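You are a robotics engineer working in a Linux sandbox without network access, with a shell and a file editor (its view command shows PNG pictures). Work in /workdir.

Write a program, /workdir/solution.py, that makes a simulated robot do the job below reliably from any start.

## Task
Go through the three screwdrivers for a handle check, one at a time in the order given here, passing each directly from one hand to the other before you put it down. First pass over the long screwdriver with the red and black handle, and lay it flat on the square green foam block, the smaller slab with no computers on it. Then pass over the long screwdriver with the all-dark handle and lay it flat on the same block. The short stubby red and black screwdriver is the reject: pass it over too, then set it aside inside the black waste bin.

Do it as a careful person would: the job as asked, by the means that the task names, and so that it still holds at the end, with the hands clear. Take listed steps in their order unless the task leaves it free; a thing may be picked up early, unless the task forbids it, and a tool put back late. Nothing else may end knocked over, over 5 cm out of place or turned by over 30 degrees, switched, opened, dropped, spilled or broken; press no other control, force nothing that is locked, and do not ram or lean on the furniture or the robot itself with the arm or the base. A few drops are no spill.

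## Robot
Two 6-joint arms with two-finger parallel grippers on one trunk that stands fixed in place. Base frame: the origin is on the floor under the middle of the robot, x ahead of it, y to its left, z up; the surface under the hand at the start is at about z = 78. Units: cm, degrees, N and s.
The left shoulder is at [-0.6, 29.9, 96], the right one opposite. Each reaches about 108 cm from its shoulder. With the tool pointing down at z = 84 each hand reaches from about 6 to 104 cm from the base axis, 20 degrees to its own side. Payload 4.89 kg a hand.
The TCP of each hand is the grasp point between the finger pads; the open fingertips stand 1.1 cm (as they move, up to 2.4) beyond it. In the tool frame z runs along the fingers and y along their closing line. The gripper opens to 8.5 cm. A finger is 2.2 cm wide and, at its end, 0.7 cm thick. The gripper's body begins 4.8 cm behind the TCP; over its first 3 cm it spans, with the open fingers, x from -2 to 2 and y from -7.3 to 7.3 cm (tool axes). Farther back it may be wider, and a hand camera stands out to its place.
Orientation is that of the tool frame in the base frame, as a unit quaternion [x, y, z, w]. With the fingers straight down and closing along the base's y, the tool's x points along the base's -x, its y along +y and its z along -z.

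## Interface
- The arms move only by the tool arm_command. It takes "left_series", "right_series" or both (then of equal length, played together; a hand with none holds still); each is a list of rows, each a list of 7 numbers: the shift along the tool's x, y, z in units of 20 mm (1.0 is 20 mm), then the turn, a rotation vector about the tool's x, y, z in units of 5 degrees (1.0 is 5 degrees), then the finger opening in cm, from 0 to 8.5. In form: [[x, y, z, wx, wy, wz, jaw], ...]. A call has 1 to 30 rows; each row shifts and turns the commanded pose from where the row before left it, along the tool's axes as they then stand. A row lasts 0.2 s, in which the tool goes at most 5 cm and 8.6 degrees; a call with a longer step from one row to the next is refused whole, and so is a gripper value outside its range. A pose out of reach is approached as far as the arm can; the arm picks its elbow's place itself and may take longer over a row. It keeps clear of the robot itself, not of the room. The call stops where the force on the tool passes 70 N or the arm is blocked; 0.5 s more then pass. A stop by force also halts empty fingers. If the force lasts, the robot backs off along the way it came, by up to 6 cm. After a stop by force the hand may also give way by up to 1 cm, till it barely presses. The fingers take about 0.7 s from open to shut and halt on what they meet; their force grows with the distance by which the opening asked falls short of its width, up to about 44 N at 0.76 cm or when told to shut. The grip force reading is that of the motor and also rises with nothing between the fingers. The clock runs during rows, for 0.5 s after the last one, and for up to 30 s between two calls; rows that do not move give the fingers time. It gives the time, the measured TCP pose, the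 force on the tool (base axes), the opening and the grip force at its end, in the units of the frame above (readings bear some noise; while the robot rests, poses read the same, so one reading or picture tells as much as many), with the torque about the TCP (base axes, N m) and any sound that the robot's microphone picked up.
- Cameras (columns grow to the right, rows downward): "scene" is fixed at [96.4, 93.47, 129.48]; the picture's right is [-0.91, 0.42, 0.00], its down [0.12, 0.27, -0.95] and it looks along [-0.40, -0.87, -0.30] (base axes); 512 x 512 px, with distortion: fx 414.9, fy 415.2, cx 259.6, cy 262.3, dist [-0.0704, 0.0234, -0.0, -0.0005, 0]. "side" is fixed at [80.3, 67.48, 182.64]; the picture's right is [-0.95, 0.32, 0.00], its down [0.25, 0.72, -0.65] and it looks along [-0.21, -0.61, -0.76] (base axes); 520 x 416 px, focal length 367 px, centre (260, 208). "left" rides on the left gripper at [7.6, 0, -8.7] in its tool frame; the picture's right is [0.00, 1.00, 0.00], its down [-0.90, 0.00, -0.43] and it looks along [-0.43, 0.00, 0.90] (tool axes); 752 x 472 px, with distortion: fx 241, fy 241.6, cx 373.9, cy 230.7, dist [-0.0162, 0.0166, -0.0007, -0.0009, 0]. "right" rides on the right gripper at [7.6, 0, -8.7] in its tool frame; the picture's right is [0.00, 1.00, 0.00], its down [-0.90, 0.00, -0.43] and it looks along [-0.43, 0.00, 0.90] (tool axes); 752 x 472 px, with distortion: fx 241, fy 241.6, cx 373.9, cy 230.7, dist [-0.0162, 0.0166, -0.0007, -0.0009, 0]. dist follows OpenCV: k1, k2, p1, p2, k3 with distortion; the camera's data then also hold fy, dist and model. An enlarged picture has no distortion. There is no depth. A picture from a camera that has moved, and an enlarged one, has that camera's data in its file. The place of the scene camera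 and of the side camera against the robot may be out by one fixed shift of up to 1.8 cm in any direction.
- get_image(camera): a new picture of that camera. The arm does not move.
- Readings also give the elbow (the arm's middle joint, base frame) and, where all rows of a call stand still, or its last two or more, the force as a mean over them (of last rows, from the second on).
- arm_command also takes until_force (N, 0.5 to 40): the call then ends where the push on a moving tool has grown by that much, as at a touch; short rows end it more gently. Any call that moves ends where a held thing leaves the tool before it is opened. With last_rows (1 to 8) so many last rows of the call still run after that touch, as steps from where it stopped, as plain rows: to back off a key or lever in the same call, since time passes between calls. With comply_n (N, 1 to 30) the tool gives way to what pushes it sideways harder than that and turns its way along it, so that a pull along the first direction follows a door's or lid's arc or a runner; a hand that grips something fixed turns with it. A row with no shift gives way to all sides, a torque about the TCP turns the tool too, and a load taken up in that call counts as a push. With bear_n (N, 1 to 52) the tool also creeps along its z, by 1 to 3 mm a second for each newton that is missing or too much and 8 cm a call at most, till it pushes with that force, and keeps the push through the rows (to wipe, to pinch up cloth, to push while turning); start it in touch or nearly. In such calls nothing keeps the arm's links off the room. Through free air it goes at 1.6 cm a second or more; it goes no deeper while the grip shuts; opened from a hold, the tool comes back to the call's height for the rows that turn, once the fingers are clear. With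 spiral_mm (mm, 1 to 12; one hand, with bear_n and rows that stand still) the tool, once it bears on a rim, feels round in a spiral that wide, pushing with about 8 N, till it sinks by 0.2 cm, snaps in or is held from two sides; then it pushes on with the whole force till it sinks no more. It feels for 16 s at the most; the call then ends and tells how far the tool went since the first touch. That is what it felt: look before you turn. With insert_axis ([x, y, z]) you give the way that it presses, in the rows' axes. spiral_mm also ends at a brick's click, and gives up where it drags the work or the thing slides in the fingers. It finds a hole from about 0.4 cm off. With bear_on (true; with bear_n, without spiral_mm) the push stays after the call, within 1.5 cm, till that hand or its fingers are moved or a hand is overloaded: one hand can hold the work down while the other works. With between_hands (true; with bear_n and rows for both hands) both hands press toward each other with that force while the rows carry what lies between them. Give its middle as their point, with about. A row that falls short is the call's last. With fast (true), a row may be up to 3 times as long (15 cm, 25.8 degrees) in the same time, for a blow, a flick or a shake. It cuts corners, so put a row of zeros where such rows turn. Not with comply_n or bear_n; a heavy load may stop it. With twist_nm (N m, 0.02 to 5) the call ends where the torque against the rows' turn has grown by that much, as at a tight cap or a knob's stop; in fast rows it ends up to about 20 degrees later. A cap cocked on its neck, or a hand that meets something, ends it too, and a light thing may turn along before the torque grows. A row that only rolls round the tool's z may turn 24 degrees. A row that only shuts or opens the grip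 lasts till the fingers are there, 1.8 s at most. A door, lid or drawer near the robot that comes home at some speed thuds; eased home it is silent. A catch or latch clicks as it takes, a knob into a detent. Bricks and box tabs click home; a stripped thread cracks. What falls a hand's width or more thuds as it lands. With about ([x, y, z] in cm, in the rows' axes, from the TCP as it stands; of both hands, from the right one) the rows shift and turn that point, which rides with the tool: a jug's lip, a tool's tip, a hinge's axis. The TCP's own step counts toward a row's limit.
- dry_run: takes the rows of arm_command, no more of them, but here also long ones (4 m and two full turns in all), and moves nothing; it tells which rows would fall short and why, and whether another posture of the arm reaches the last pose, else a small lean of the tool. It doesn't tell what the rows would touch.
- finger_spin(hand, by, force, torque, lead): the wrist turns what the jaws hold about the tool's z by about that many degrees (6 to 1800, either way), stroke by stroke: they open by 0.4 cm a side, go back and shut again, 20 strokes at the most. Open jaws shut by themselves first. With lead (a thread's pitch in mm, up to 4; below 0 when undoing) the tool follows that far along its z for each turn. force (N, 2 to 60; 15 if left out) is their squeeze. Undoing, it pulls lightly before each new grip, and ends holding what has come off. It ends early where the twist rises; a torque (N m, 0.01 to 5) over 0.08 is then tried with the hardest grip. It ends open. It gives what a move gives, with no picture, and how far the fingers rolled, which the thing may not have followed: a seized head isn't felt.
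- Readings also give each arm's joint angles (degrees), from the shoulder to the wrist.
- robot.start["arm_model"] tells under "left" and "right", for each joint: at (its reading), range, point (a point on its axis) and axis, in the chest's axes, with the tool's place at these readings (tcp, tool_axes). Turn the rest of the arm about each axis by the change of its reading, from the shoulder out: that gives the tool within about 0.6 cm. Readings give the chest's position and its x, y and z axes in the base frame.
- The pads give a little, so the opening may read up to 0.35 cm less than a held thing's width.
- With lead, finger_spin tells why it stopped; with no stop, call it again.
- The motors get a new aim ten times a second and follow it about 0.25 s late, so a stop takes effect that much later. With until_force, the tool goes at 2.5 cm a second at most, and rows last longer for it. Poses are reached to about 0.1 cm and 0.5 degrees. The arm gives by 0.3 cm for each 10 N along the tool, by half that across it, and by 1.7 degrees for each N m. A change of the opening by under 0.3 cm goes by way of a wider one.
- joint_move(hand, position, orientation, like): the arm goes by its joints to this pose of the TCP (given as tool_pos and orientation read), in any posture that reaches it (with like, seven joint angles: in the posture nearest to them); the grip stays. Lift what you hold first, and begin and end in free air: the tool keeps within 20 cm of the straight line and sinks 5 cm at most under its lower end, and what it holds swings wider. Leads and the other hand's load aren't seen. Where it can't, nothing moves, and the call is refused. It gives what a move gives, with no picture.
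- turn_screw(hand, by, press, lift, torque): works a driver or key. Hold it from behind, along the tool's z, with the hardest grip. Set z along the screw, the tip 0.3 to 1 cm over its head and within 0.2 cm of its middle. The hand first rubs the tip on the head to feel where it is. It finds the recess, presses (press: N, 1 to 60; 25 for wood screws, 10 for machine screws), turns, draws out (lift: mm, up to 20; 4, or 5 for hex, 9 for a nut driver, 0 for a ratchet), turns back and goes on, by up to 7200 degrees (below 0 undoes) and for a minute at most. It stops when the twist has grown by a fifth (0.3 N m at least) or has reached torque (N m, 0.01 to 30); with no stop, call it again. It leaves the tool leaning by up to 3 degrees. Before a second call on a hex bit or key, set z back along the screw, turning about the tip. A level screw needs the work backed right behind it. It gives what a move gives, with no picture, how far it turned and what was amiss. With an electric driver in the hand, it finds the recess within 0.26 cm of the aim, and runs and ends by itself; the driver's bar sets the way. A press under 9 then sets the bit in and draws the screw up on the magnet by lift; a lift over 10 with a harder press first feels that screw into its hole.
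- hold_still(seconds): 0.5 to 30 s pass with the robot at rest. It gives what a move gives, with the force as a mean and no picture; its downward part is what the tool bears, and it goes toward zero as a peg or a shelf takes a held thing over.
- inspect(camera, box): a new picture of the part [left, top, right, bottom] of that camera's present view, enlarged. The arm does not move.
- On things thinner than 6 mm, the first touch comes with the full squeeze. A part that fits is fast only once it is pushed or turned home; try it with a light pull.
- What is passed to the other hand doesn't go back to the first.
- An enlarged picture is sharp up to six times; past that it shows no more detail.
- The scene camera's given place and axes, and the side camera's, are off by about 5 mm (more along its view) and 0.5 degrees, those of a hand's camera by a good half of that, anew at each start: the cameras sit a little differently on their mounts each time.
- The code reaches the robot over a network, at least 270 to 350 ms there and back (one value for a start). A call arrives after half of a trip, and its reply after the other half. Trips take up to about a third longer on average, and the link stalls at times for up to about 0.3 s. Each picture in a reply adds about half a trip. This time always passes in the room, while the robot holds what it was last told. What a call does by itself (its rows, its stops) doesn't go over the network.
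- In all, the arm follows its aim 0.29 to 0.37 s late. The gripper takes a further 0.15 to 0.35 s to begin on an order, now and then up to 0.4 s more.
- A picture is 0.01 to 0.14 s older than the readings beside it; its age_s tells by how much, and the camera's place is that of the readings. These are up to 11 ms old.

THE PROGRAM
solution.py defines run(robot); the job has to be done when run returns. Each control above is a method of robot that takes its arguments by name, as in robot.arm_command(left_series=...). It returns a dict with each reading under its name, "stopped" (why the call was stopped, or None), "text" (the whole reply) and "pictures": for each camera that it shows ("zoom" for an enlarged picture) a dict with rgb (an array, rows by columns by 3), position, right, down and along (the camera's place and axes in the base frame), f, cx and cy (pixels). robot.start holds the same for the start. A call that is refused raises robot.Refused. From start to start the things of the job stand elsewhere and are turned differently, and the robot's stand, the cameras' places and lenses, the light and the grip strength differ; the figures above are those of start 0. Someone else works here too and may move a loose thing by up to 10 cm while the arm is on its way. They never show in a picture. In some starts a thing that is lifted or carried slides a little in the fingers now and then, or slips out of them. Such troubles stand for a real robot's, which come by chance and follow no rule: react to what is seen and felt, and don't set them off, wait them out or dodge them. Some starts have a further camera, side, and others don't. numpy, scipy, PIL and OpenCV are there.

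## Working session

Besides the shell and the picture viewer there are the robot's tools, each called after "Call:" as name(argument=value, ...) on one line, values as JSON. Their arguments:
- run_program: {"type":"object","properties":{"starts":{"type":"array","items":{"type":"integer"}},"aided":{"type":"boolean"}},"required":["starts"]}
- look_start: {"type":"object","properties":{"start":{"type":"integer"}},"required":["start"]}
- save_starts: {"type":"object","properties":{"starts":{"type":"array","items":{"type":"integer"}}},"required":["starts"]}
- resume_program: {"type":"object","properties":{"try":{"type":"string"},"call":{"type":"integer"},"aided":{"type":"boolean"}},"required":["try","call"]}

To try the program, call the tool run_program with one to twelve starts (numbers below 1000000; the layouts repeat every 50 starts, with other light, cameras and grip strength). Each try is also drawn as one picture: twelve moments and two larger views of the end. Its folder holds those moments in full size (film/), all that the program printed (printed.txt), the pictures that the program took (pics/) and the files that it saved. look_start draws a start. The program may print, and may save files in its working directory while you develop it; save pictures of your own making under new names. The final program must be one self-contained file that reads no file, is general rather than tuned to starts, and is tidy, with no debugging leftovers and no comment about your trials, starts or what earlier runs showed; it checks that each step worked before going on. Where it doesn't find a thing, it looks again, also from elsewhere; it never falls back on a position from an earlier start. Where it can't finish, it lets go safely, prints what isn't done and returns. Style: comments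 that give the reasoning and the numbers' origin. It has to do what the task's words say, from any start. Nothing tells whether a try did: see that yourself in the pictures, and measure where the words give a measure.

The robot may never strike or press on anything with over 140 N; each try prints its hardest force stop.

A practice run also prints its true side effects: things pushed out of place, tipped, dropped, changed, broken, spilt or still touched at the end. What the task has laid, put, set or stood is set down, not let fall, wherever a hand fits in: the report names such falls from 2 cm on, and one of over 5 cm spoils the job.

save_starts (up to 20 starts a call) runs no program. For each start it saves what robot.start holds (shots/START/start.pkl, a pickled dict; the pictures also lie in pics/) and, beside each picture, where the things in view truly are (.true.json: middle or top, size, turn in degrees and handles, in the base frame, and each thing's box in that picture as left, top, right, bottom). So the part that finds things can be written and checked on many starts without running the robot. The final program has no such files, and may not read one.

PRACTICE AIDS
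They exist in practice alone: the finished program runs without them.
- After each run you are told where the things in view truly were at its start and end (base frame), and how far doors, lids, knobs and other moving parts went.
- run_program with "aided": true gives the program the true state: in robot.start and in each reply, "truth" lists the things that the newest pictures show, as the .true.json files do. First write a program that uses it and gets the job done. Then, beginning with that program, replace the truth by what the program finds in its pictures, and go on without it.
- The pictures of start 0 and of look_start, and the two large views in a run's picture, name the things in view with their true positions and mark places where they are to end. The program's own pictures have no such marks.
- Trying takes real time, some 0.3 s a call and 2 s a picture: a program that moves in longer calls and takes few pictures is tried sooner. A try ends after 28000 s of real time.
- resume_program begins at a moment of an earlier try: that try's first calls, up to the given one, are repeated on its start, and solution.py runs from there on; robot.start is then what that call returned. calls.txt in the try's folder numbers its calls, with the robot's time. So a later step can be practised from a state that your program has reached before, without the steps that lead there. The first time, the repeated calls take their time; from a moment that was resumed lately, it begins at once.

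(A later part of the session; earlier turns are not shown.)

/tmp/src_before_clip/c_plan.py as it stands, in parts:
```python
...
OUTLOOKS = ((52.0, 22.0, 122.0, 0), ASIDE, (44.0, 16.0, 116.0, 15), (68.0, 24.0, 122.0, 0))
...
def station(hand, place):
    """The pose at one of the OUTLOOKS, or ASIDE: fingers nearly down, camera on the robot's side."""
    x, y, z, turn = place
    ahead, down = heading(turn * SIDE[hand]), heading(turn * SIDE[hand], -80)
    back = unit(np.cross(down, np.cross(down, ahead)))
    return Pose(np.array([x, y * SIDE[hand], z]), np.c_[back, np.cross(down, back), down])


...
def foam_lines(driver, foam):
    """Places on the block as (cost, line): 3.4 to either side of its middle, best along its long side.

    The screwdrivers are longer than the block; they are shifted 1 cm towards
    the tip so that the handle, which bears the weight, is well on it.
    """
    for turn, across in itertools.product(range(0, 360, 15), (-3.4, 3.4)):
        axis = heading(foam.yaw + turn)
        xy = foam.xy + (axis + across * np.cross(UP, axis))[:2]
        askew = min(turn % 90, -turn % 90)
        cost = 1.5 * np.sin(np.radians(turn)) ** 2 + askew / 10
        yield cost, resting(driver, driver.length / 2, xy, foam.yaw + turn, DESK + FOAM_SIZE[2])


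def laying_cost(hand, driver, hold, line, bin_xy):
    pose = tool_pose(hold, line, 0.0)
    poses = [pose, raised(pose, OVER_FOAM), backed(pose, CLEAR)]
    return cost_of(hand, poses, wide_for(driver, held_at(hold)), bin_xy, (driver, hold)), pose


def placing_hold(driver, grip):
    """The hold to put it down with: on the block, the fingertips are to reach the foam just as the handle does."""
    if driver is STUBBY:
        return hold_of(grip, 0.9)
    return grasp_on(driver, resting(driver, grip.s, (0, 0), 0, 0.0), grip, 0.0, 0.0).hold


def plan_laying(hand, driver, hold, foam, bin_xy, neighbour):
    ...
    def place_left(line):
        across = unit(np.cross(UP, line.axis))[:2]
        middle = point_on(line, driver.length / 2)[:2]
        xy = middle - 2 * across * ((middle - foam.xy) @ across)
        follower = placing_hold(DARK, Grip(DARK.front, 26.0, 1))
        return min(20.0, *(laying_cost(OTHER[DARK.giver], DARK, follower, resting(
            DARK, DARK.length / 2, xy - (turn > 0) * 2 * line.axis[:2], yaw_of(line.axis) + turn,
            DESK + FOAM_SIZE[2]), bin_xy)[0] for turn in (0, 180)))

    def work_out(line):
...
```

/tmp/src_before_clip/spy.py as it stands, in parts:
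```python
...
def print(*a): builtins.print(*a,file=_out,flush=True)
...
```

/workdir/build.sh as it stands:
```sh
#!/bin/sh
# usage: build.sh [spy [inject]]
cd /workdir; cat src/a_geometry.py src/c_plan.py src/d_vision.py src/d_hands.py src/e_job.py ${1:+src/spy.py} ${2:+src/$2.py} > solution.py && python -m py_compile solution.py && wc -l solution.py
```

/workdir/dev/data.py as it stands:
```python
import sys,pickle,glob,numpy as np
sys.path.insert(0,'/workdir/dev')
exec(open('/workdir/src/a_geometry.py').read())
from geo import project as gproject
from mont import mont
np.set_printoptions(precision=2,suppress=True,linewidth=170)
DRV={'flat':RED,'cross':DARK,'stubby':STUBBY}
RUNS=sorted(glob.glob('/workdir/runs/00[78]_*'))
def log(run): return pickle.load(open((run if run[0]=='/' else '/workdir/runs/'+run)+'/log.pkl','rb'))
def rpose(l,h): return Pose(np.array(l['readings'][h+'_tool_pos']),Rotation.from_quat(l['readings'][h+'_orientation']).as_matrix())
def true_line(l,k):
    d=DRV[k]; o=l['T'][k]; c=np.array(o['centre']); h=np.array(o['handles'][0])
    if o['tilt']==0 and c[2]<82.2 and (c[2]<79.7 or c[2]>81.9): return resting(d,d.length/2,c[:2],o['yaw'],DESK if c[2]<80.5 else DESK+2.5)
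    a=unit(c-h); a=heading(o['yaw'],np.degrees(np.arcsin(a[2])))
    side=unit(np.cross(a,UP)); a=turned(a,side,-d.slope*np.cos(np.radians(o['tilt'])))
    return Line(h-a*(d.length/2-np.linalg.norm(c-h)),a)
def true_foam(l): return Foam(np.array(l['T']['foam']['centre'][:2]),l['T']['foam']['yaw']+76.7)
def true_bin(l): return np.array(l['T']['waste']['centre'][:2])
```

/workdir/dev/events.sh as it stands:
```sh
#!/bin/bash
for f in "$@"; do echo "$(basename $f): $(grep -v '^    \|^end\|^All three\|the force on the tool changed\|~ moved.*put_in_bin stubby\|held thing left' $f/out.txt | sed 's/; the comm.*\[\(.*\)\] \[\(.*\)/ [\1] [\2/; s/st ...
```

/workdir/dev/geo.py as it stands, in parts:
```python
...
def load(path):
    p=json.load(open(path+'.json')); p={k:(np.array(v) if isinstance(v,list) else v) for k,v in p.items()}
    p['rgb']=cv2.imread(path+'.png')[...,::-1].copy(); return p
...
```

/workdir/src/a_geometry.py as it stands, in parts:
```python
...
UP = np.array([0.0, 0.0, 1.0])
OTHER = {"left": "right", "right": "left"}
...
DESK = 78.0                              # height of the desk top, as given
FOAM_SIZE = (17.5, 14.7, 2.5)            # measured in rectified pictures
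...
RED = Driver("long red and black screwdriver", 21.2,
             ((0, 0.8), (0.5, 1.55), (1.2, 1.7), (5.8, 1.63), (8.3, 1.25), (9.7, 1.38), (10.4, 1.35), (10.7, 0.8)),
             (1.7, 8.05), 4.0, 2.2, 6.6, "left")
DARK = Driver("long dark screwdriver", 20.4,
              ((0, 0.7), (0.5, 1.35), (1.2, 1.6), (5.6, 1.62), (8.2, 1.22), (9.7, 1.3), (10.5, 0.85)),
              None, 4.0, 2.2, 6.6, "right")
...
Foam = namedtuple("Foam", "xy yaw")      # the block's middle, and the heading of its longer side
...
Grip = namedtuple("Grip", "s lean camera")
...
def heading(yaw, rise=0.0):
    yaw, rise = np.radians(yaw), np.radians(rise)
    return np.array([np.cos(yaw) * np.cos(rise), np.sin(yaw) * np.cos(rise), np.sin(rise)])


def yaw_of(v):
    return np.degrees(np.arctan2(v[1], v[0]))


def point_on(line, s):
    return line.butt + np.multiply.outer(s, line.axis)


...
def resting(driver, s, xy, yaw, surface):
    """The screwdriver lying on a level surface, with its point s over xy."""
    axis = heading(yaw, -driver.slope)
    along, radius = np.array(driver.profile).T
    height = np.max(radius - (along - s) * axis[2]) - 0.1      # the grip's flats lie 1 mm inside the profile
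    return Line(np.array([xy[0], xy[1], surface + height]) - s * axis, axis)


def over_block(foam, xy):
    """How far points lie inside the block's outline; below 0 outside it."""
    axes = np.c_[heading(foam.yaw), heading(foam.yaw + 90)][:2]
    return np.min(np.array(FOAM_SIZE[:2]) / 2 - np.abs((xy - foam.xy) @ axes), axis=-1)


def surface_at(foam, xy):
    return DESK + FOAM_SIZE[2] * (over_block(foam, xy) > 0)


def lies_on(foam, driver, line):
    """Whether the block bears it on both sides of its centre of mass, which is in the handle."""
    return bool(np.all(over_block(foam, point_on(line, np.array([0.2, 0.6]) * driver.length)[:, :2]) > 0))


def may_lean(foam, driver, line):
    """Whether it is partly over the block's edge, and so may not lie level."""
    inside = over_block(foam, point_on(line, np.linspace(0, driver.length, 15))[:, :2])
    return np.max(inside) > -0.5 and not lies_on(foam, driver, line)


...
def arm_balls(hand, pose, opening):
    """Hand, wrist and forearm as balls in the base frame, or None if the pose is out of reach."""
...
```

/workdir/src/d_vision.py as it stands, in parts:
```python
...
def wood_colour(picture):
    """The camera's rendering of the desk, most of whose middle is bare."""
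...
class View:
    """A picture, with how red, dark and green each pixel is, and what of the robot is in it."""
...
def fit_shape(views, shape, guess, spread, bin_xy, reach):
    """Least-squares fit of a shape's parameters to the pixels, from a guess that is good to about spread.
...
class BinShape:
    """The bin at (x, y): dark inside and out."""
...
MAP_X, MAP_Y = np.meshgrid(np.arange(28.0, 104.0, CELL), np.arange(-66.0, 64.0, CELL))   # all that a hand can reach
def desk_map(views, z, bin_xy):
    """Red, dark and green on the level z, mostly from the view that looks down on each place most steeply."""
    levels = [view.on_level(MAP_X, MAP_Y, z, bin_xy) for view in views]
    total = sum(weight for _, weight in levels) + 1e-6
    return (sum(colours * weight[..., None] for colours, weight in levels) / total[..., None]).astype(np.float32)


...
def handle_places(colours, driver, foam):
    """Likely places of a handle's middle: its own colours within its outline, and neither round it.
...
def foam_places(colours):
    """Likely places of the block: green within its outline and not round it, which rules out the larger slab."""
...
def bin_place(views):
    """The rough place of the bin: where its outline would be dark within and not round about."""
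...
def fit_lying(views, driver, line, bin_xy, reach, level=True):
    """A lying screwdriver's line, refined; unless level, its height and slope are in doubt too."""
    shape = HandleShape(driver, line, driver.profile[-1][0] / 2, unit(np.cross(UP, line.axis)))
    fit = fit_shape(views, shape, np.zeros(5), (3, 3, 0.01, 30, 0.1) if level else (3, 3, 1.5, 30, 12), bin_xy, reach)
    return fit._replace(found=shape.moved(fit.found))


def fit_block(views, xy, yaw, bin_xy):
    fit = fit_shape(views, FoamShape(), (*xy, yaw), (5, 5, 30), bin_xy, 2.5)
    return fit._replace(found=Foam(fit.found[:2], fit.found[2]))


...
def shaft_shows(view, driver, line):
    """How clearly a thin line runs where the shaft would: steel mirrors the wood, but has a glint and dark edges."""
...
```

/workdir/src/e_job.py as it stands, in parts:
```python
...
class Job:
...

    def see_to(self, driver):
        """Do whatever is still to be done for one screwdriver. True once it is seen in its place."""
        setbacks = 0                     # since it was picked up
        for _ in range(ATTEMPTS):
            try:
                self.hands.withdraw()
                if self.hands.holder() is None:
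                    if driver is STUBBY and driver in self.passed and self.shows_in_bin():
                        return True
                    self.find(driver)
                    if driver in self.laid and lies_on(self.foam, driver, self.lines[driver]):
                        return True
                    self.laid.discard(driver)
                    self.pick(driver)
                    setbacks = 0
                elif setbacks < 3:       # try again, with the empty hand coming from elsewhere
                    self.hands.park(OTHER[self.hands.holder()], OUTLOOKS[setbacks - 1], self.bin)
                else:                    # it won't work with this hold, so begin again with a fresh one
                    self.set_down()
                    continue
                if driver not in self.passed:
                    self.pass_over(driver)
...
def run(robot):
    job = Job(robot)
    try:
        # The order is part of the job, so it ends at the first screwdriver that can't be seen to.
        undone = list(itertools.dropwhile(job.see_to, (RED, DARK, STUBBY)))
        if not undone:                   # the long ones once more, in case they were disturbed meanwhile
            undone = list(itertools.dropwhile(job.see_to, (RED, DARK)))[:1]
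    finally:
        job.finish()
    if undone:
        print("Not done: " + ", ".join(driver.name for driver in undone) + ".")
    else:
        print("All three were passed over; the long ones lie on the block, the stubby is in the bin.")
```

View /workdir/runs/029_start49/film.png

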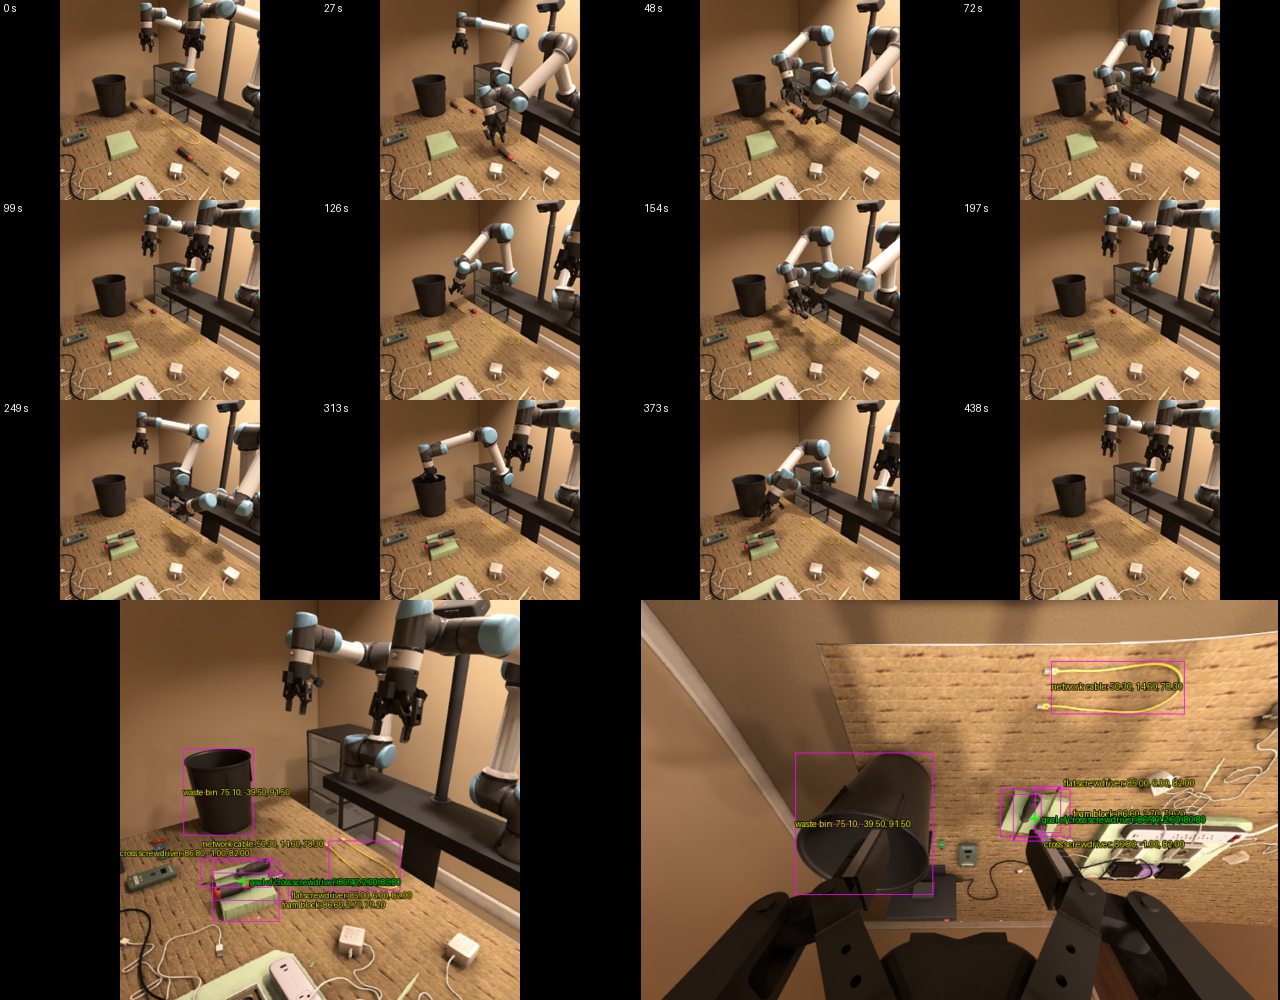

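View /workdir/dev/end40.png

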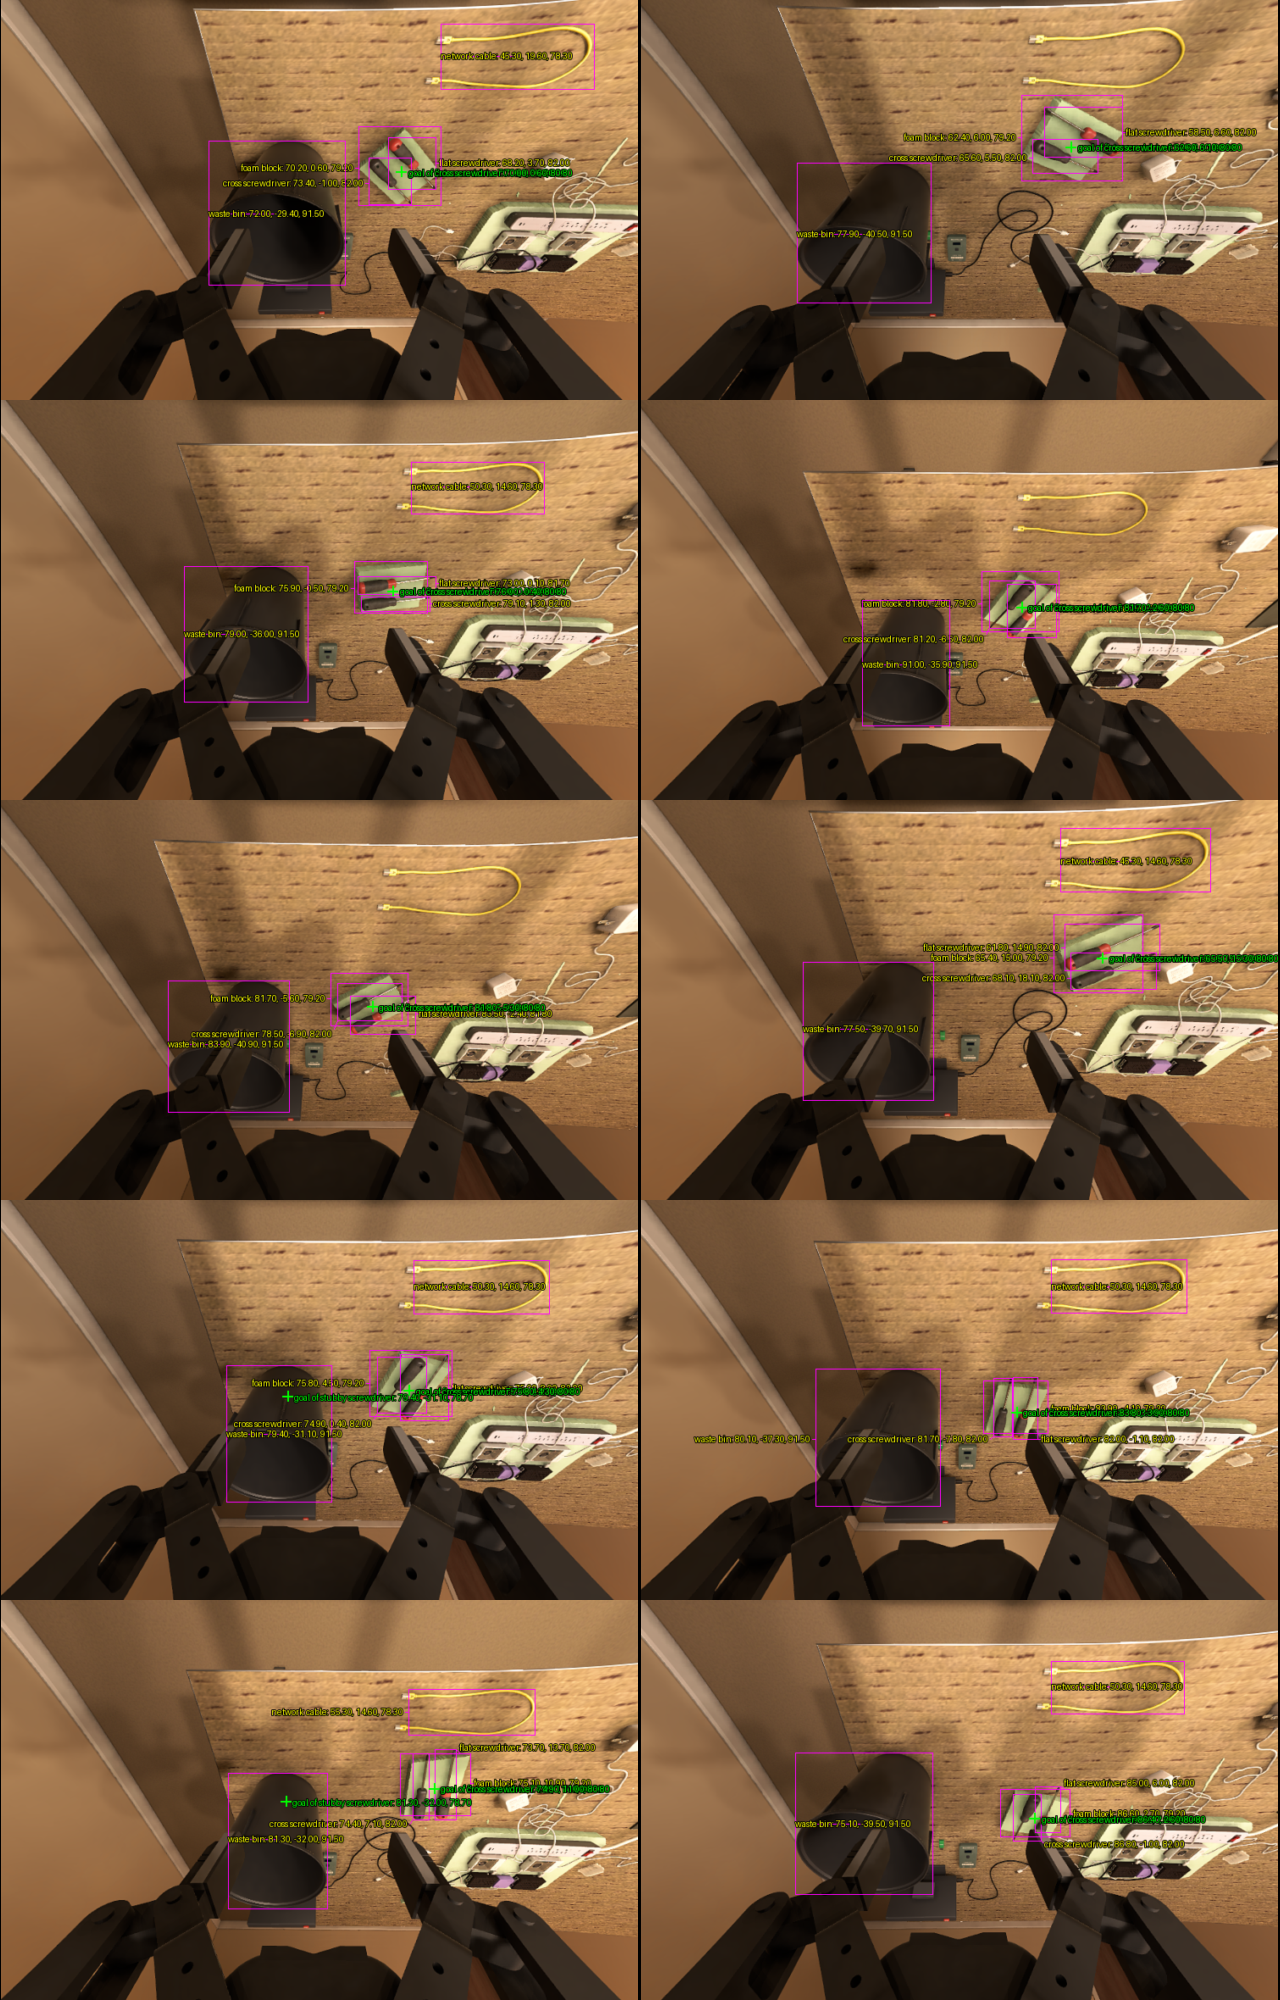

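```bash
cd /workdir && sed -n '126,165p' runs/029_start49/calls.txt | cut -c1-60 | tr '\n' ';'; echo; ls runs/029_start49/pics | tr '\n' ' ' | cut -c1-2500; echo; f=$(ls runs/029_start49/pics/*.json | tail -1); cat $f | cut -c1-900
```

```text
126 327.1 s arm_command;127 332.9 s arm_command;128 335.3 s arm_command;129 339.6 s get_image;130 345.8 s arm_command;131 346.1 s get_image;132 346.7 s get_image;133 351.4 s inspect;134 356.6 s arm_command;135 360.2 s arm_command;136 365.2 s arm_command;137 365.6 s get_image;138 369.3 s arm_command;139 372.8 s arm_command;140 377.2 s arm_command;141 381.5 s arm_command;142 383.8 s arm_command;143 384.2 s get_image;144 387.0 s arm_command;145 387.4 s get_image;146 391.3 s arm_command;147 393.3 s arm_command;148 395.9 s arm_command;149 397.6 s arm_command;150 398.0 s get_image;151 398.5 s get_image;152 402.8 s arm_command;153 406.8 s arm_command;154 408.3 s arm_command;155 410.3 s arm_command;156 412.9 s arm_command;157 415.6 s arm_command;158 422.0 s arm_command;159 424.2 s arm_command;160 424.5 s get_image;161 425.1 s get_image;162 429.9 s inspect;163 432.6 s get_image;164 433.2 s get_image;165 437.7 s inspect;
000_left.json 000_left.png 000_right.json 000_right.png 000_scene.json 000_scene.png 000_side.json 000_side.png 003_left.json 003_left.png 004_right.json 004_right.png 006_zoom.json 006_zoom.png 012_left.json 012_left.png 014_left.json 014_left.png 017_left.json 017_left.png 027_left.json 027_left.png 028_right.json 028_right.png 039_left.json 039_left.png 040_right.json 040_right.png 044_left.json 044_left.png 045_right.json 045_right.png 057_left.json 057_left.png 058_right.json 058_right.png 059_zoom.json 059_zoom.png 061_left.json 061_left.png 062_right.json 062_right.png 063_zoom.json 063_zoom.png 069_right.json 069_right.png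 072_right.json 072_right.png 074_right.json 074_right.png 083_left.json 083_left.png 084_right.json 084_right.png 094_left.json 094_left.png 095_right.json 095_right.png 099_left.json 099_left.png 100_right.json 100_right.png 111_left.json 111_left.png 112_right.json 112_right.png 113_zoom.json 113_zoom.png 114_left.json 114_left.png 116_right.json 116_right.png 117_zoom.json 117_zoom.png 123_left.json 123_left.png 127_left.json 127_left.png 134_left.json 134_left.png 135_right.json 135_right.png 144_left.json 144_left.png 145_right.json 145_right.png 152_right.json 152_right.png 164_right.json 164_right.png 166_left.json 166_left.png 167_right.json 167_right.png 168_zoom.json 168_zoom.png 173_right.json 173_right.png 180_right.json 180_right.png 182_right.json 182_right.png 188_left.json 188_left.png 189_right.json 189_right.png 199_left.json 199_left.png 200_right.json 200_right.png 201_zoom.json 201_zoom.png 202_left.json 202_left.png 203_right.json 203_right.png 204_zoom.json 204_zoom.png 

{"position": [42.87, -22.01, 129.21], "right": [0.0027, 1.0, 0.0059], "down": [0.8148, -0.0057, 0.5797], "along": [0.5797, 0.0033, -0.8148], "f": 845.8, "cx": 87.9, "cy": 170.9, "age_s": 0.03}
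```

```bash
cd /workdir/dev && cat > t_49.py <<'EOF'
from vis import *
import json
from PIL import Image
D='/workdir/runs/029_start49/pics/'
def pic(n):
    p=json.load(open(D+n+'.json')); p={k:(np.array(v) if isinstance(v,list) else v) for k,v in p.items()}; p['rgb']=np.array(Image.open(D+n+'.png').convert('RGB')); return p
W={'left':wood_colour(pic('003_left')),'right':wood_colour(pic('004_right'))}
H={h:(station(h,OUTLOOKS[0]),8.5,arm_balls(h,station(h,OUTLOOKS[0]),8.5)) for h in OTHER}
ims=[]
for a,b_,z in (('057_left','058_right','059_zoom'),('166_left','167_right','168_zoom'),('199_left','200_right','201_zoom')):
    vs=[View(pic(a),W['left'],'left',H),View(pic(b_),W['right'],'right',H)]
    cam='left' if pic(z)['position'][1]>0 else 'right'; Z=View(pic(z),W[cam],cam,H)
    b=fit_shape(vs,BinShape(),bin_place(vs),(10,10),None,5.0).found
    _,xy,yaw=foam_places(desk_map(vs,DESK+2.5,b))[0]
    f=max((fit_block(vs,xy,yaw+t,b) for t in (0,90)),key=lambda f:f.match); F=f.found; print(z,cam,F,round(f.match,2))
    sc,xy,yaw=handle_places(desk_map(vs,surface_at(F,np.dstack([MAP_X,MAP_Y]))+1.6,b),RED,F)[0]; print('  place',xy,yaw,'over',over_block(F,xy).round(1))
    for t in (0,180):
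        fit=fit_lying([Z],RED,resting(RED,5.35,xy,yaw+t,surface_at(F,xy)),b,1.5); lean=may_lean(F,RED,fit.found)
        if lean: fit=fit_lying([Z,*vs],RED,fit.found,b,1.5,level=False)
        sh=shaft_shows(Z,RED,fit.found)
        print('  yaw %.0f'%yaw_of(fit.found.axis),'mid',point_on(fit.found,10.6),'m %.2f shaft %.2f e %.2f'%(fit.match,sh,fit.match+min(sh,.45)/2),'lean',lean,'on',lies_on(F,RED,fit.found))
    ims.append(cv2.resize(Z.picture['rgb'],(430,430)))
Image.fromarray(np.hstack(ims)).save('m.png')
EOF
python t_49.py
```

```text
059_zoom left Foam(xy=array([86.41,  2.46]), yaw=np.float64(79.82189470419225)) 0.87
  place [96.8  3.2] 348 over -2.7
  yaw -10 mid [97.29  3.6  83.05] m 0.71 shaft 0.17 e 0.79 lean True on False
  yaw 170 mid [86.89  5.32 82.01] m 0.77 shaft 0.60 e 1.00 lean True on True
168_zoom left Foam(xy=array([86.44,  2.48]), yaw=np.float64(80.47271991381497)) 0.84
  place [96.8  3.2] 348 over -2.8
  yaw -10 mid [97.57  3.54 82.87] m 0.72 shaft 0.16 e 0.80 lean True on False
  yaw 170 mid [86.97  5.32 81.94] m 0.79 shaft 0.60 e 1.01 lean True on True
201_zoom left Foam(xy=array([86.26,  2.35]), yaw=np.float64(79.64168169214543)) 0.84
  place [95.6  3.6] 348 over -1.6
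  yaw -7 mid [96.17  4.11 82.98] m 0.69 shaft 0.16 e 0.77 lean True on False
  yaw 173 mid [85.68  5.36 81.95] m 0.75 shaft 0.60 e 0.97 lean True on True
```

View /workdir/dev/m.png

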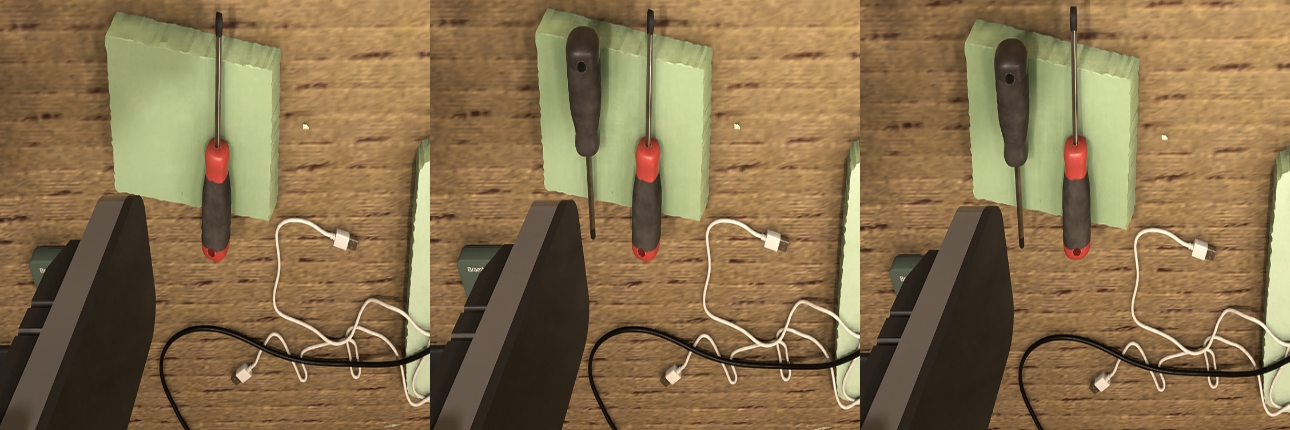

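```bash
cd /workdir/dev && cat > t_margin.py <<'EOF'
from vis import *
import ast,os,re
rows=[]
for run in sorted(glob.glob('/workdir/runs/0[12]*')):
    f=run+'/out.txt'
    if not os.path.exists(f): continue
    t=open(f).read()
    if 'All three' not in t: continue
    E=ast.literal_eval([l for l in t.splitlines() if l.startswith('end')][0].split(' ',2)[2])
    F=Foam(np.array(E['foam'][0][:2]),E['foam'][1]+76.7)
    for k in ('flat','cross'):
        d=DRV[k]; line=resting(d,d.length/2,E[k][0][:2],E[k][1],80.5); turn=abs((E[k][1]-F.yaw+90)%180-90)
        m=over_block(F,point_on(line,np.array([0,0.2,0.6])*d.length)[:,:2])
        rows.append((*m,turn,(np.array(E[k][0][:2])-F.xy)@heading(E[k][1])[:2],k=='flat'))
R=np.array(rows); print(len(R))
for name,sel in (('long side',R[:,3]<30),('askew',(R[:,3]>=30)&(R[:,3]<60)),('short side',R[:,3]>=60)):
    if sel.any(): print(name,sel.sum(),*['%s %s'%(n,np.percentile(R[sel,i],[0,10,50,100]).round(1)) for i,n in ((0,'butt'),(1,'s0.2'),(2,'s0.6'),(4,'shift'))])
for k in (1,0): print('red' if k else 'dark','shift',np.percentile(R[R[:,5]==k,4],[0,10,50,90,100]).round(1))
EOF
python t_margin.py; grep -h "cand" /workdir/runs/02[78]*/out.txt | awk '$3=="flat" && $2>30' | sed 's/.*\[/[/' | tr -d '[]' | awk '{print $1}' | sort -g | tr '\n' ' '
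```

```text
164
long side 128 butt [-3.1 -1.  -0.4  1.8] s0.2 [1.  3.2 3.6 5.7] s0.6 [1.9 3.2 4.  5.3] shift [-0.7  0.7  1.2  3. ]
short side 36 butt [-3.4 -2.2 -1.8 -0.1] s0.2 [0.8 1.9 2.4 4. ] s0.6 [2.6 3.6 3.9 5.4] shift [-0.2  0.7  1.3  2.6]
red shift [-0.7  0.7  1.3  2.   2.6]
dark shift [-0.2  0.6  1.2  2.1  3. ]
-2.2 -2.1 -1.3 -1.2 -0.8 -0.8 -0.6 -0.6 -0.6 -0.5 -0.5 -0.5 -0.5 -0.5 -0.5 -0.5 -0.3 -0.3 -0.2 -0.2 -0.2 -0.2 -0.2 -0.2 -0.2 -0.2 -0.2 -0.1 -0.1 -0.1 -0.1 -0. 0.1 0.1 0.2 0.2 0.2 0.2 0.2 0.2 
```

```bash
cd /workdir && cp -r src /tmp/src_run029 && python - <<'EOF'
def sub(p,a,b):
    s=open(p).read(); assert s.count(a)==1,(p,a,s.count(a)); open(p,'w').write(s.replace(a,b))
sub('src/a_geometry.py','''def lies_on(foam, driver, line):
    """Whether the block bears it on both sides of its centre of mass, which is in the handle."""
    return bool(np.all(over_block(foam, point_on(line, np.array([0.2, 0.6]) * driver.length)[:, :2]) > 0))
''','''def lies_on(foam, driver, line, leeway=0.0):
    """Whether the block bears it on both sides of its centre of mass, which is in the handle.

    leeway: by how much more the butt may seem to stand out over the edge.
    """
    s = np.array([0.2 * driver.length + leeway, 0.6 * driver.length])
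    return bool(np.all(over_block(foam, point_on(line, s)[:, :2]) > 0))
''')
sub('src/c_plan.py','''    The screwdrivers are longer than the block; they are shifted 1 cm towards
    the tip so that the handle, which bears the weight, is well on it.
    """
    for turn, across in itertools.product(range(0, 360, 15), (-3.4, 3.4)):
        axis = heading(foam.yaw + turn)
        xy = foam.xy + (axis + across * np.cross(UP, axis))[:2]
        askew = min(turn % 90, -turn % 90)
        cost = 1.5 * np.sin(np.radians(turn)) ** 2 + askew / 10
''','''    The screwdrivers are longer than the block; they are shifted towards the
    tip, by 1 cm along its long side and 2 cm along its short one, so that the
    handle, which bears the weight, is well on it.
    """
    for turn, across in itertools.product(range(0, 360, 15), (-3.4, 3.4)):
        axis, crosswise = heading(foam.yaw + turn), np.sin(np.radians(turn)) ** 2
        xy = foam.xy + ((1 + crosswise) * axis + across * np.cross(UP, axis))[:2]
        askew = min(turn % 90, -turn % 90)
        cost = 1.5 * crosswise + askew / 10
''')
sub('src/c_plan.py','''        middle = point_on(line, driver.length / 2)[:2]
        xy = middle - 2 * across * ((middle - foam.xy) @ across)
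        follower = placing_hold(DARK, Grip(DARK.front, 26.0, 1))
        return min(20.0, *(laying_cost(OTHER[DARK.giver], DARK, follower, resting(
            DARK, DARK.length / 2, xy - (turn > 0) * 2 * line.axis[:2], yaw_of(line.axis) + turn,
            DESK + FOAM_SIZE[2]), bin_xy)[0] for turn in (0, 180)))
''','''        off = point_on(line, driver.length / 2)[:2] - foam.xy
        places = [resting(DARK, DARK.length / 2, foam.xy + shift, yaw_of(line.axis) + turn, DESK + FOAM_SIZE[2])
                  for shift, turn in ((off - 2 * across * (off @ across), 0), (-off, 180))]
        follower = placing_hold(DARK, Grip(DARK.front, 26.0, 1))
        return min(20.0, *(laying_cost(OTHER[DARK.giver], DARK, follower, place, bin_xy)[0] for place in places))
''')
sub('src/e_job.py','''    def see_to(self, driver):
''','''    def see_to(self, driver, leeway=0.0):
''')
sub('src/e_job.py','''                    if driver in self.laid and lies_on(self.foam, driver, self.lines[driver]):
                        return True
                    self.laid.discard(driver)
''','''                    if driver in self.laid:
                        if lies_on(self.foam, driver, self.lines[driver], leeway):
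                            return True
                        print("%s: it doesn't lie well on the block" % driver.name)
                        self.laid.remove(driver)
''')
sub('src/e_job.py','''        if not undone:                   # the long ones once more, in case they were disturbed meanwhile
            undone = list(itertools.dropwhile(job.see_to, (RED, DARK)))[:1]
''','''        if not undone:
            # The long ones once more, in case they were disturbed meanwhile. From afar, their place
            # along their axis is good to about 2 cm; so little is no reason to pick them up again.
            undone = list(itertools.dropwhile(functools.partial(job.see_to, leeway=2.0), (RED, DARK)))[:1]
''')
EOF
./build.sh; awk 'length>120{print FILENAME": "FNR": "length}' solution.py; ./build.sh spy
```

```text
1574 solution.py
1646 solution.py
```

Call:
run_program(starts=[49,149,147,181,219,201,208,198], aided=true)

```text
start 49: the program ran to its end; ended at 358 s after 135 calls; force stops 0; side effects: none; picture: runs/030_start49/film.png
truly, at the start (base frame, cm): flat screwdriver middle [63.0, 36.0, 79.5], turned 90.0 degrees; foam block middle [86.9, 2.8, 79.2], turned 3.0 degrees; cross screwdriver middle [58.0, -32.0, 79.5], turned 90.0 degrees; stubby screwdriver middle [51.0, -20.6, 79.6], turned -79.0 degrees; waste bin middle [75.1, -39.5, 91.5], turned 172.0 degrees
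truly, at the end (base frame, cm): flat screwdriver middle [85.2, 5.9, 82.0], turned 173.0 degrees; foam block middle [87.0, 3.0, 79.2], turned 3.0 degrees; cross screwdriver middle [88.0, -0.5, 82.0], turned -8.0 degrees; stubby screwdriver middle [69.6, -41.0, 81.7], turned -152.0 degrees; waste bin middle [75.1, -39.5, 91.5], turned 172.0 degrees; network cable middle [50.3, 14.6, 78.3]
truly, parts that move: yellow cable a-end plug latch turns from 0 (shut) to 4 (open) degrees: -0 at the start, -0 to -0 on the way, -0 at the end; node 1 power button slides from 0 (shut) to 1 (open) mm: -0 at the start, -0 to -0 on the way, -0 at the end; yellow cable b-end plug latch turns from 0 (shut) to 4 (open) degrees: -0 at the start, -0 to -0 on the way, -0 at the end; charge level button slides from 0 (shut) to 1 (open) mm: -0 at the start, -0 to -0 on the way, -0 at the end; node 1 cooling fan turns from 0 (shut) to 360 (open) degrees: -0 at the start, -0 to -0 on the way, -0 at the end

start 149: the program ran to its end; ended at 399 s after 150 calls; force stops 0; side effects: none; picture: runs/030_start149/film.png
truly, at the start (base frame, cm): flat screwdriver middle [63.0, 36.0, 79.5], turned 90.0 degrees; foam block middle [86.9, 2.7, 79.2], turned 3.0 degrees; cross screwdriver middle [58.0, -32.0, 79.5], turned 90.0 degrees; stubby screwdriver middle [51.0, -20.6, 79.6], turned -79.0 degrees; waste bin middle [75.1, -39.5, 91.5], turned 172.0 degrees
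truly, at the end (base frame, cm): flat screwdriver middle [84.4, 6.0, 82.0], turned 173.0 degrees; foam block middle [86.8, 2.6, 79.2], turned 3.0 degrees; cross screwdriver middle [87.4, -0.7, 82.0], turned -9.0 degrees; stubby screwdriver middle [69.7, -41.3, 81.7], turned -148.0 degrees; waste bin middle [75.1, -39.5, 91.5], turned 172.0 degrees; network cable middle [50.3, 14.6, 78.3]
truly, parts that move: yellow cable b-end plug latch turns from 0 (shut) to 4 (open) degrees: -0 at the start, -0 to -0 on the way, -0 at the end; yellow cable a-end plug latch turns from 0 (shut) to 4 (open) degrees: -0 at the start, -0 to -0 on the way, -0 at the end; charge level button slides from 0 (shut) to 1 (open) mm: -0 at the start, -0 to -0 on the way, -0 at the end; node 1 power button slides from 0 (shut) to 1 (open) mm: -0 at the start, -0 to -0 on the way, -0 at the end; node 1 cooling fan turns from 0 (shut) to 360 (open) degrees: -0 at the start, -0 to -0 on the way, -0 at the end

start 147: the program ran to its end; ended at 391 s after 150 calls; force stops 0; side effects: none; picture: runs/030_start147/film.png
truly, at the start (base frame, cm): flat screwdriver middle [64.2, 37.8, 79.5], turned 97.0 degrees; foam block middle [84.1, -4.3, 79.2], turned -83.0 degrees; cross screwdriver middle [60.2, -32.7, 79.5], turned -75.0 degrees; stubby screwdriver middle [56.1, -9.2, 79.6], turned 11.0 degrees; waste bin middle [80.1, -37.3, 91.5], turned 79.0 degrees
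truly, at the end (base frame, cm): flat screwdriver middle [82.9, -1.2, 82.0], turned 176.0 degrees; foam block middle [84.1, -4.3, 79.2], turned -83.0 degrees; cross screwdriver middle [82.2, -7.2, 82.0], turned 172.0 degrees; stubby screwdriver middle [74.9, -39.1, 81.7], turned -150.0 degrees; waste bin middle [80.1, -37.3, 91.5], turned 79.0 degrees; network cable middle [50.3, 14.6, 78.3]
truly, parts that move: yellow cable a-end plug latch turns from 0 (shut) to 4 (open) degrees: -0 at the start, -0 to -0 on the way, -0 at the end; node 1 power button slides from 0 (shut) to 1 (open) mm: -0 at the start, -0 to -0 on the way, -0 at the end; node 1 cooling fan turns from 0 (shut) to 360 (open) degrees: -0 at the start, -0 to -0 on the way, -0 at the end; yellow cable b-end plug latch turns from 0 (shut) to 4 (open) degrees: -0 at the start, -0 to -0 on the way, -0 at the end; charge level button slides from 0 (shut) to 1 (open) mm: -0 at the start, -0 to -0 on the way, -0 at the end; monitor power button slides from 0 (shut) to 2 (open) mm: -0 at the start, -0 to -0 on the way, -0 at the end

start 181: the program ran to its end; ended at 357 s after 135 calls; force stops 0; side effects: none; picture: runs/030_start181/film.png
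truly, at the start (base frame, cm): flat screwdriver middle [57.0, 44.9, 79.5], turned 33.0 degrees; foam block middle [84.6, 2.5, 79.2], turned -163.0 degrees; cross screwdriver middle [55.1, -35.2, 79.5], turned 134.0 degrees; stubby screwdriver middle [46.4, -13.1, 79.6], turned 150.0 degrees; waste bin middle [83.8, -34.0, 91.5], turned -174.0 degrees
truly, at the end (base frame, cm): flat screwdriver middle [82.2, 4.9, 82.0], turned -175.0 degrees; foam block middle [84.6, 2.5, 79.2], turned -163.0 degrees; cross screwdriver middle [81.1, -1.6, 82.0], turned -179.0 degrees; stubby screwdriver middle [78.2, -35.3, 82.0], turned -150.0 degrees; waste bin middle [83.8, -34.0, 91.5], turned -174.0 degrees; network cable middle [50.3, 19.6, 78.3]
truly, parts that move: yellow cable a-end plug latch turns from 0 (shut) to 4 (open) degrees: -0 at the start, -0 to -0 on the way, -0 at the end; yellow cable b-end plug latch turns from 0 (shut) to 4 (open) degrees: -0 at the start, -0 to -0 on the way, -0 at the end; charge level button slides from 0 (shut) to 1 (open) mm: -0 at the start, -0 to -0 on the way, -0 at the end; node 1 power button slides from 0 (shut) to 1 (open) mm: -0 at the start, -0 to -0 on the way, -0 at the end; monitor power button slides from 0 (shut) to 2 (open) mm: -0 at the start, -0 to -0 on the way, -0 at the end

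start 219: the program ran to its end; ended at 372 s after 138 calls; force stops 0; side effects: none; picture: runs/030_start219/film.png
truly, at the start (base frame, cm): flat screwdriver middle [57.9, 41.7, 79.5], turned 161.0 degrees; foam block middle [67.4, 18.8, 79.2], turned 89.0 degrees; cross screwdriver middle [55.4, -27.6, 79.5], turned 152.0 degrees; stubby screwdriver middle [48.2, -7.2, 79.6], turned 15.0 degrees; waste bin middle [79.7, -22.1, 91.5], turned 179.0 degrees
truly, at the end (base frame, cm): flat screwdriver middle [65.7, 22.2, 82.0], turned 167.0 degrees; foam block middle [67.4, 18.9, 79.2], turned 89.0 degrees; cross screwdriver middle [66.7, 15.1, 82.0], turned -15.0 degrees; stubby screwdriver middle [75.1, -24.9, 81.5], turned -131.0 degrees; waste bin middle [79.7, -22.1, 91.5], turned 179.0 degrees; network cable middle [50.3, 19.6, 78.3]
truly, parts that move: node 1 cooling fan turns from 0 (shut) to 360 (open) degrees: -0 at the start, -0 to -0 on the way, -0 at the end; yellow cable a-end plug latch turns from 0 (shut) to 4 (open) degrees: -0 at the start, -0 to -0 on the way, -0 at the end; yellow cable b-end plug latch turns from 0 (shut) to 4 (open) degrees: -0 at the start, -0 to -0 on the way, -0 at the end; charge level button slides from 0 (shut) to 1 (open) mm: -0 at the start, -0 to -0 on the way, -0 at the end

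start 201: the program ran to its end; ended at 418 s after 159 calls; force stops 0; side effects: none; picture: runs/030_start201/film.png
truly, at the start (base frame, cm): flat screwdriver middle [69.6, 32.5, 79.5], turned -86.0 degrees; foam block middle [87.3, -2.4, 79.2], turned -78.0 degrees; cross screwdriver middle [63.0, -32.0, 79.5], turned 90.0 degrees; stubby screwdriver middle [60.0, -7.7, 79.6], turned 18.0 degrees; waste bin middle [80.9, -35.9, 91.5], turned 171.0 degrees
truly, at the end (base frame, cm): flat screwdriver middle [85.8, 0.7, 82.0], turned 180.0 degrees; foam block middle [87.2, -2.4, 79.2], turned -78.0 degrees; cross screwdriver middle [85.4, -6.2, 82.1], turned -178.0 degrees; stubby screwdriver middle [75.4, -37.3, 81.8], turned -149.0 degrees; waste bin middle [80.9, -35.9, 91.5], turned 171.0 degrees; network cable middle [55.3, 14.6, 78.3]
truly, parts that move: power strip switch turns from -11 (shut) to 11 (open) degrees: -11 at the start, -11 to -11 on the way, -11 at the end; node 1 cooling fan turns from 0 (shut) to 360 (open) degrees: -0 at the start, -0 to -0 on the way, -0 at the end; yellow cable a-end plug latch turns from 0 (shut) to 4 (open) degrees: -0 at the start, -0 to -0 on the way, -0 at the end; yellow cable b-end plug latch turns from 0 (shut) to 4 (open) degrees: -0 at the start, -0 to -0 on the way, -0 at the end; charge level button slides from 0 (shut) to 1 (open) mm: -0 at the start, -0 to -0 on the way, -0 at the end; node 1 power button slides from 0 (shut) to 1 (open) mm: -0 at the start, -0 to -0 on the way, -0 at the end

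start 208: the program ran to its end; ended at 394 s after 151 calls; force stops 0; side effects: none; picture: runs/030_start208/film.png
truly, at the start (base frame, cm): flat screwdriver middle [68.0, 36.0, 79.5], turned 90.0 degrees; foam block middle [89.0, -11.8, 79.2], turned 64.0 degrees; cross screwdriver middle [61.8, -47.2, 79.5], turned -7.0 degrees; stubby screwdriver middle [54.8, -23.9, 79.6], turned 76.0 degrees; waste bin middle [87.1, -40.1, 91.5], turned -1.0 degrees
truly, at the end (base frame, cm): flat screwdriver middle [89.8, -8.7, 82.0], turned 141.0 degrees; foam block middle [89.0, -11.8, 79.2], turned 64.0 degrees; cross screwdriver middle [85.2, -13.4, 81.7], turned 138.0 degrees; stubby screwdriver middle [81.9, -41.8, 81.2], turned -144.0 degrees; waste bin middle [87.1, -40.1, 91.5], turned -1.0 degrees; network cable middle [55.3, 14.6, 78.3]
truly, parts that move: node 1 power button slides from 0 (shut) to 1 (open) mm: -0 at the start, -0 to -0 on the way, -0 at the end; yellow cable b-end plug latch turns from 0 (shut) to 4 (open) degrees: -0 at the start, -0 to -0 on the way, -0 at the end; yellow cable a-end plug latch turns from 0 (shut) to 4 (open) degrees: -0 at the start, -0 to -0 on the way, -0 at the end; charge level button slides from 0 (shut) to 1 (open) mm: -0 at the start, -0 to -0 on the way, -0 at the end; monitor power button slides from 0 (shut) to 2 (open) mm: -0 at the start, -0 to -0 on the way, -0 at the end

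start 198: the program ran to its end; ended at 347 s after 134 calls; force stops 0; side effects: none; picture: runs/030_start198/film.png
truly, at the start (base frame, cm): flat screwdriver middle [65.9, 35.7, 79.5], turned 92.0 degrees; foam block middle [75.1, 10.9, 79.2], turned -68.0 degrees; cross screwdriver middle [61.4, -25.8, 79.5], turned -80.0 degrees; stubby screwdriver middle [55.2, -9.2, 79.6], turned -175.0 degrees; waste bin middle [81.3, -32.0, 91.5], turned -13.0 degrees
truly, at the end (base frame, cm): flat screwdriver middle [72.8, 14.3, 82.0], turned -173.0 degrees; foam block middle [75.0, 10.8, 79.2], turned -68.0 degrees; cross screwdriver middle [74.8, 7.8, 82.0], turned -176.0 degrees; stubby screwdriver middle [76.3, -34.4, 81.6], turned -142.0 degrees; waste bin middle [81.3, -32.0, 91.5], turned -13.0 degrees; network cable middle [55.3, 14.6, 78.3]
truly, parts that move: node 1 power button slides from 0 (shut) to 1 (open) mm: -0 at the start, -0 to -0 on the way, -0 at the end; yellow cable a-end plug latch turns from 0 (shut) to 4 (open) degrees: -0 at the start, -0 to -0 on the way, -0 at the end; yellow cable b-end plug latch turns from 0 (shut) to 4 (open) degrees: -0 at the start, -0 to -0 on the way, -0 at the end; node 1 cooling fan turns from 0 (shut) to 360 (open) degrees: -0 at the start, -0 to -0 on the way, -0 at the end; charge level button slides from 0 (shut) to 1 (open) mm: -0 at the start, -0 to -0 on the way, -0 at the end
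```

```bash
cd /workdir && dev/events.sh runs/030_start* | cut -c1-420; echo "re-layings: $(grep -h "lie well" runs/030_start*/out.txt | wc -l)"; sed 's#runs/0\[12\]\*#runs/030*#' dev/t_margin.py > dev/t_margin2.py; (cd dev; python t_margin2.py); ./build.sh; grep -c "truth\|pickle\|Spy" solution.py; ls -d runs/*start9[0-9] runs/*start30[0-9] 2>/dev/null
```

```text
030_start147: hole -10.0 tilt 0|hole -10.0 tilt 0| ~54 cross [54.6, -32.7, 79.5] -79.0 22|doubt 55 pick cross|DARK: it isn't where it was seen|hole 8.0 tilt 22|
030_start149: hole -10.0 tilt 0|hole -8.0 tilt 0| ~96 stubby [54.2, -14.6, 79.6] -81.0 0|doubt 97 pick stubby|STUBBY: it isn't where it was seen|
030_start181: hole -8.0 tilt 0|hole -10.0 tilt 0|
030_start198: hole -10.0 tilt 0|hole -8.0 tilt 0|
030_start201: hole -8.0 tilt 0|hole -38.0 tilt 0|
030_start208: hole -10.0 tilt 0|hole -12.0 tilt 0| ~53 cross [63.5, -41.0, 79.2] -1.0 101|doubt 54 pick cross|DARK: it isn't where it was seen|hole None tilt 101|
030_start219: hole -10.0 tilt 0|hole -8.0 tilt 0|
030_start49: hole -10.0 tilt 0|hole -8.0 tilt 0|doubt 54 pick cross|
re-layings: 0
16
long side 10 butt [-1.2 -0.8 -0.2  0.6] s0.2 [2.9 3.3 3.8 4.4] s0.6 [3.4 3.5 4.2 4.6] shift [0.3 0.4 1.4 2.4]
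short side 6 butt [-1.6 -1.4 -0.9  0.9] s0.2 [2.4 2.6 3.3 4.6] s0.6 [1.6 1.9 3.  4.1] shift [1.1 1.3 2.2 3.6]
red shift [1.3 1.4 1.9 2.5 2.8]
dark shift [0.3 0.4 1.5 2.4 3.6]
1574 solution.py
0
```

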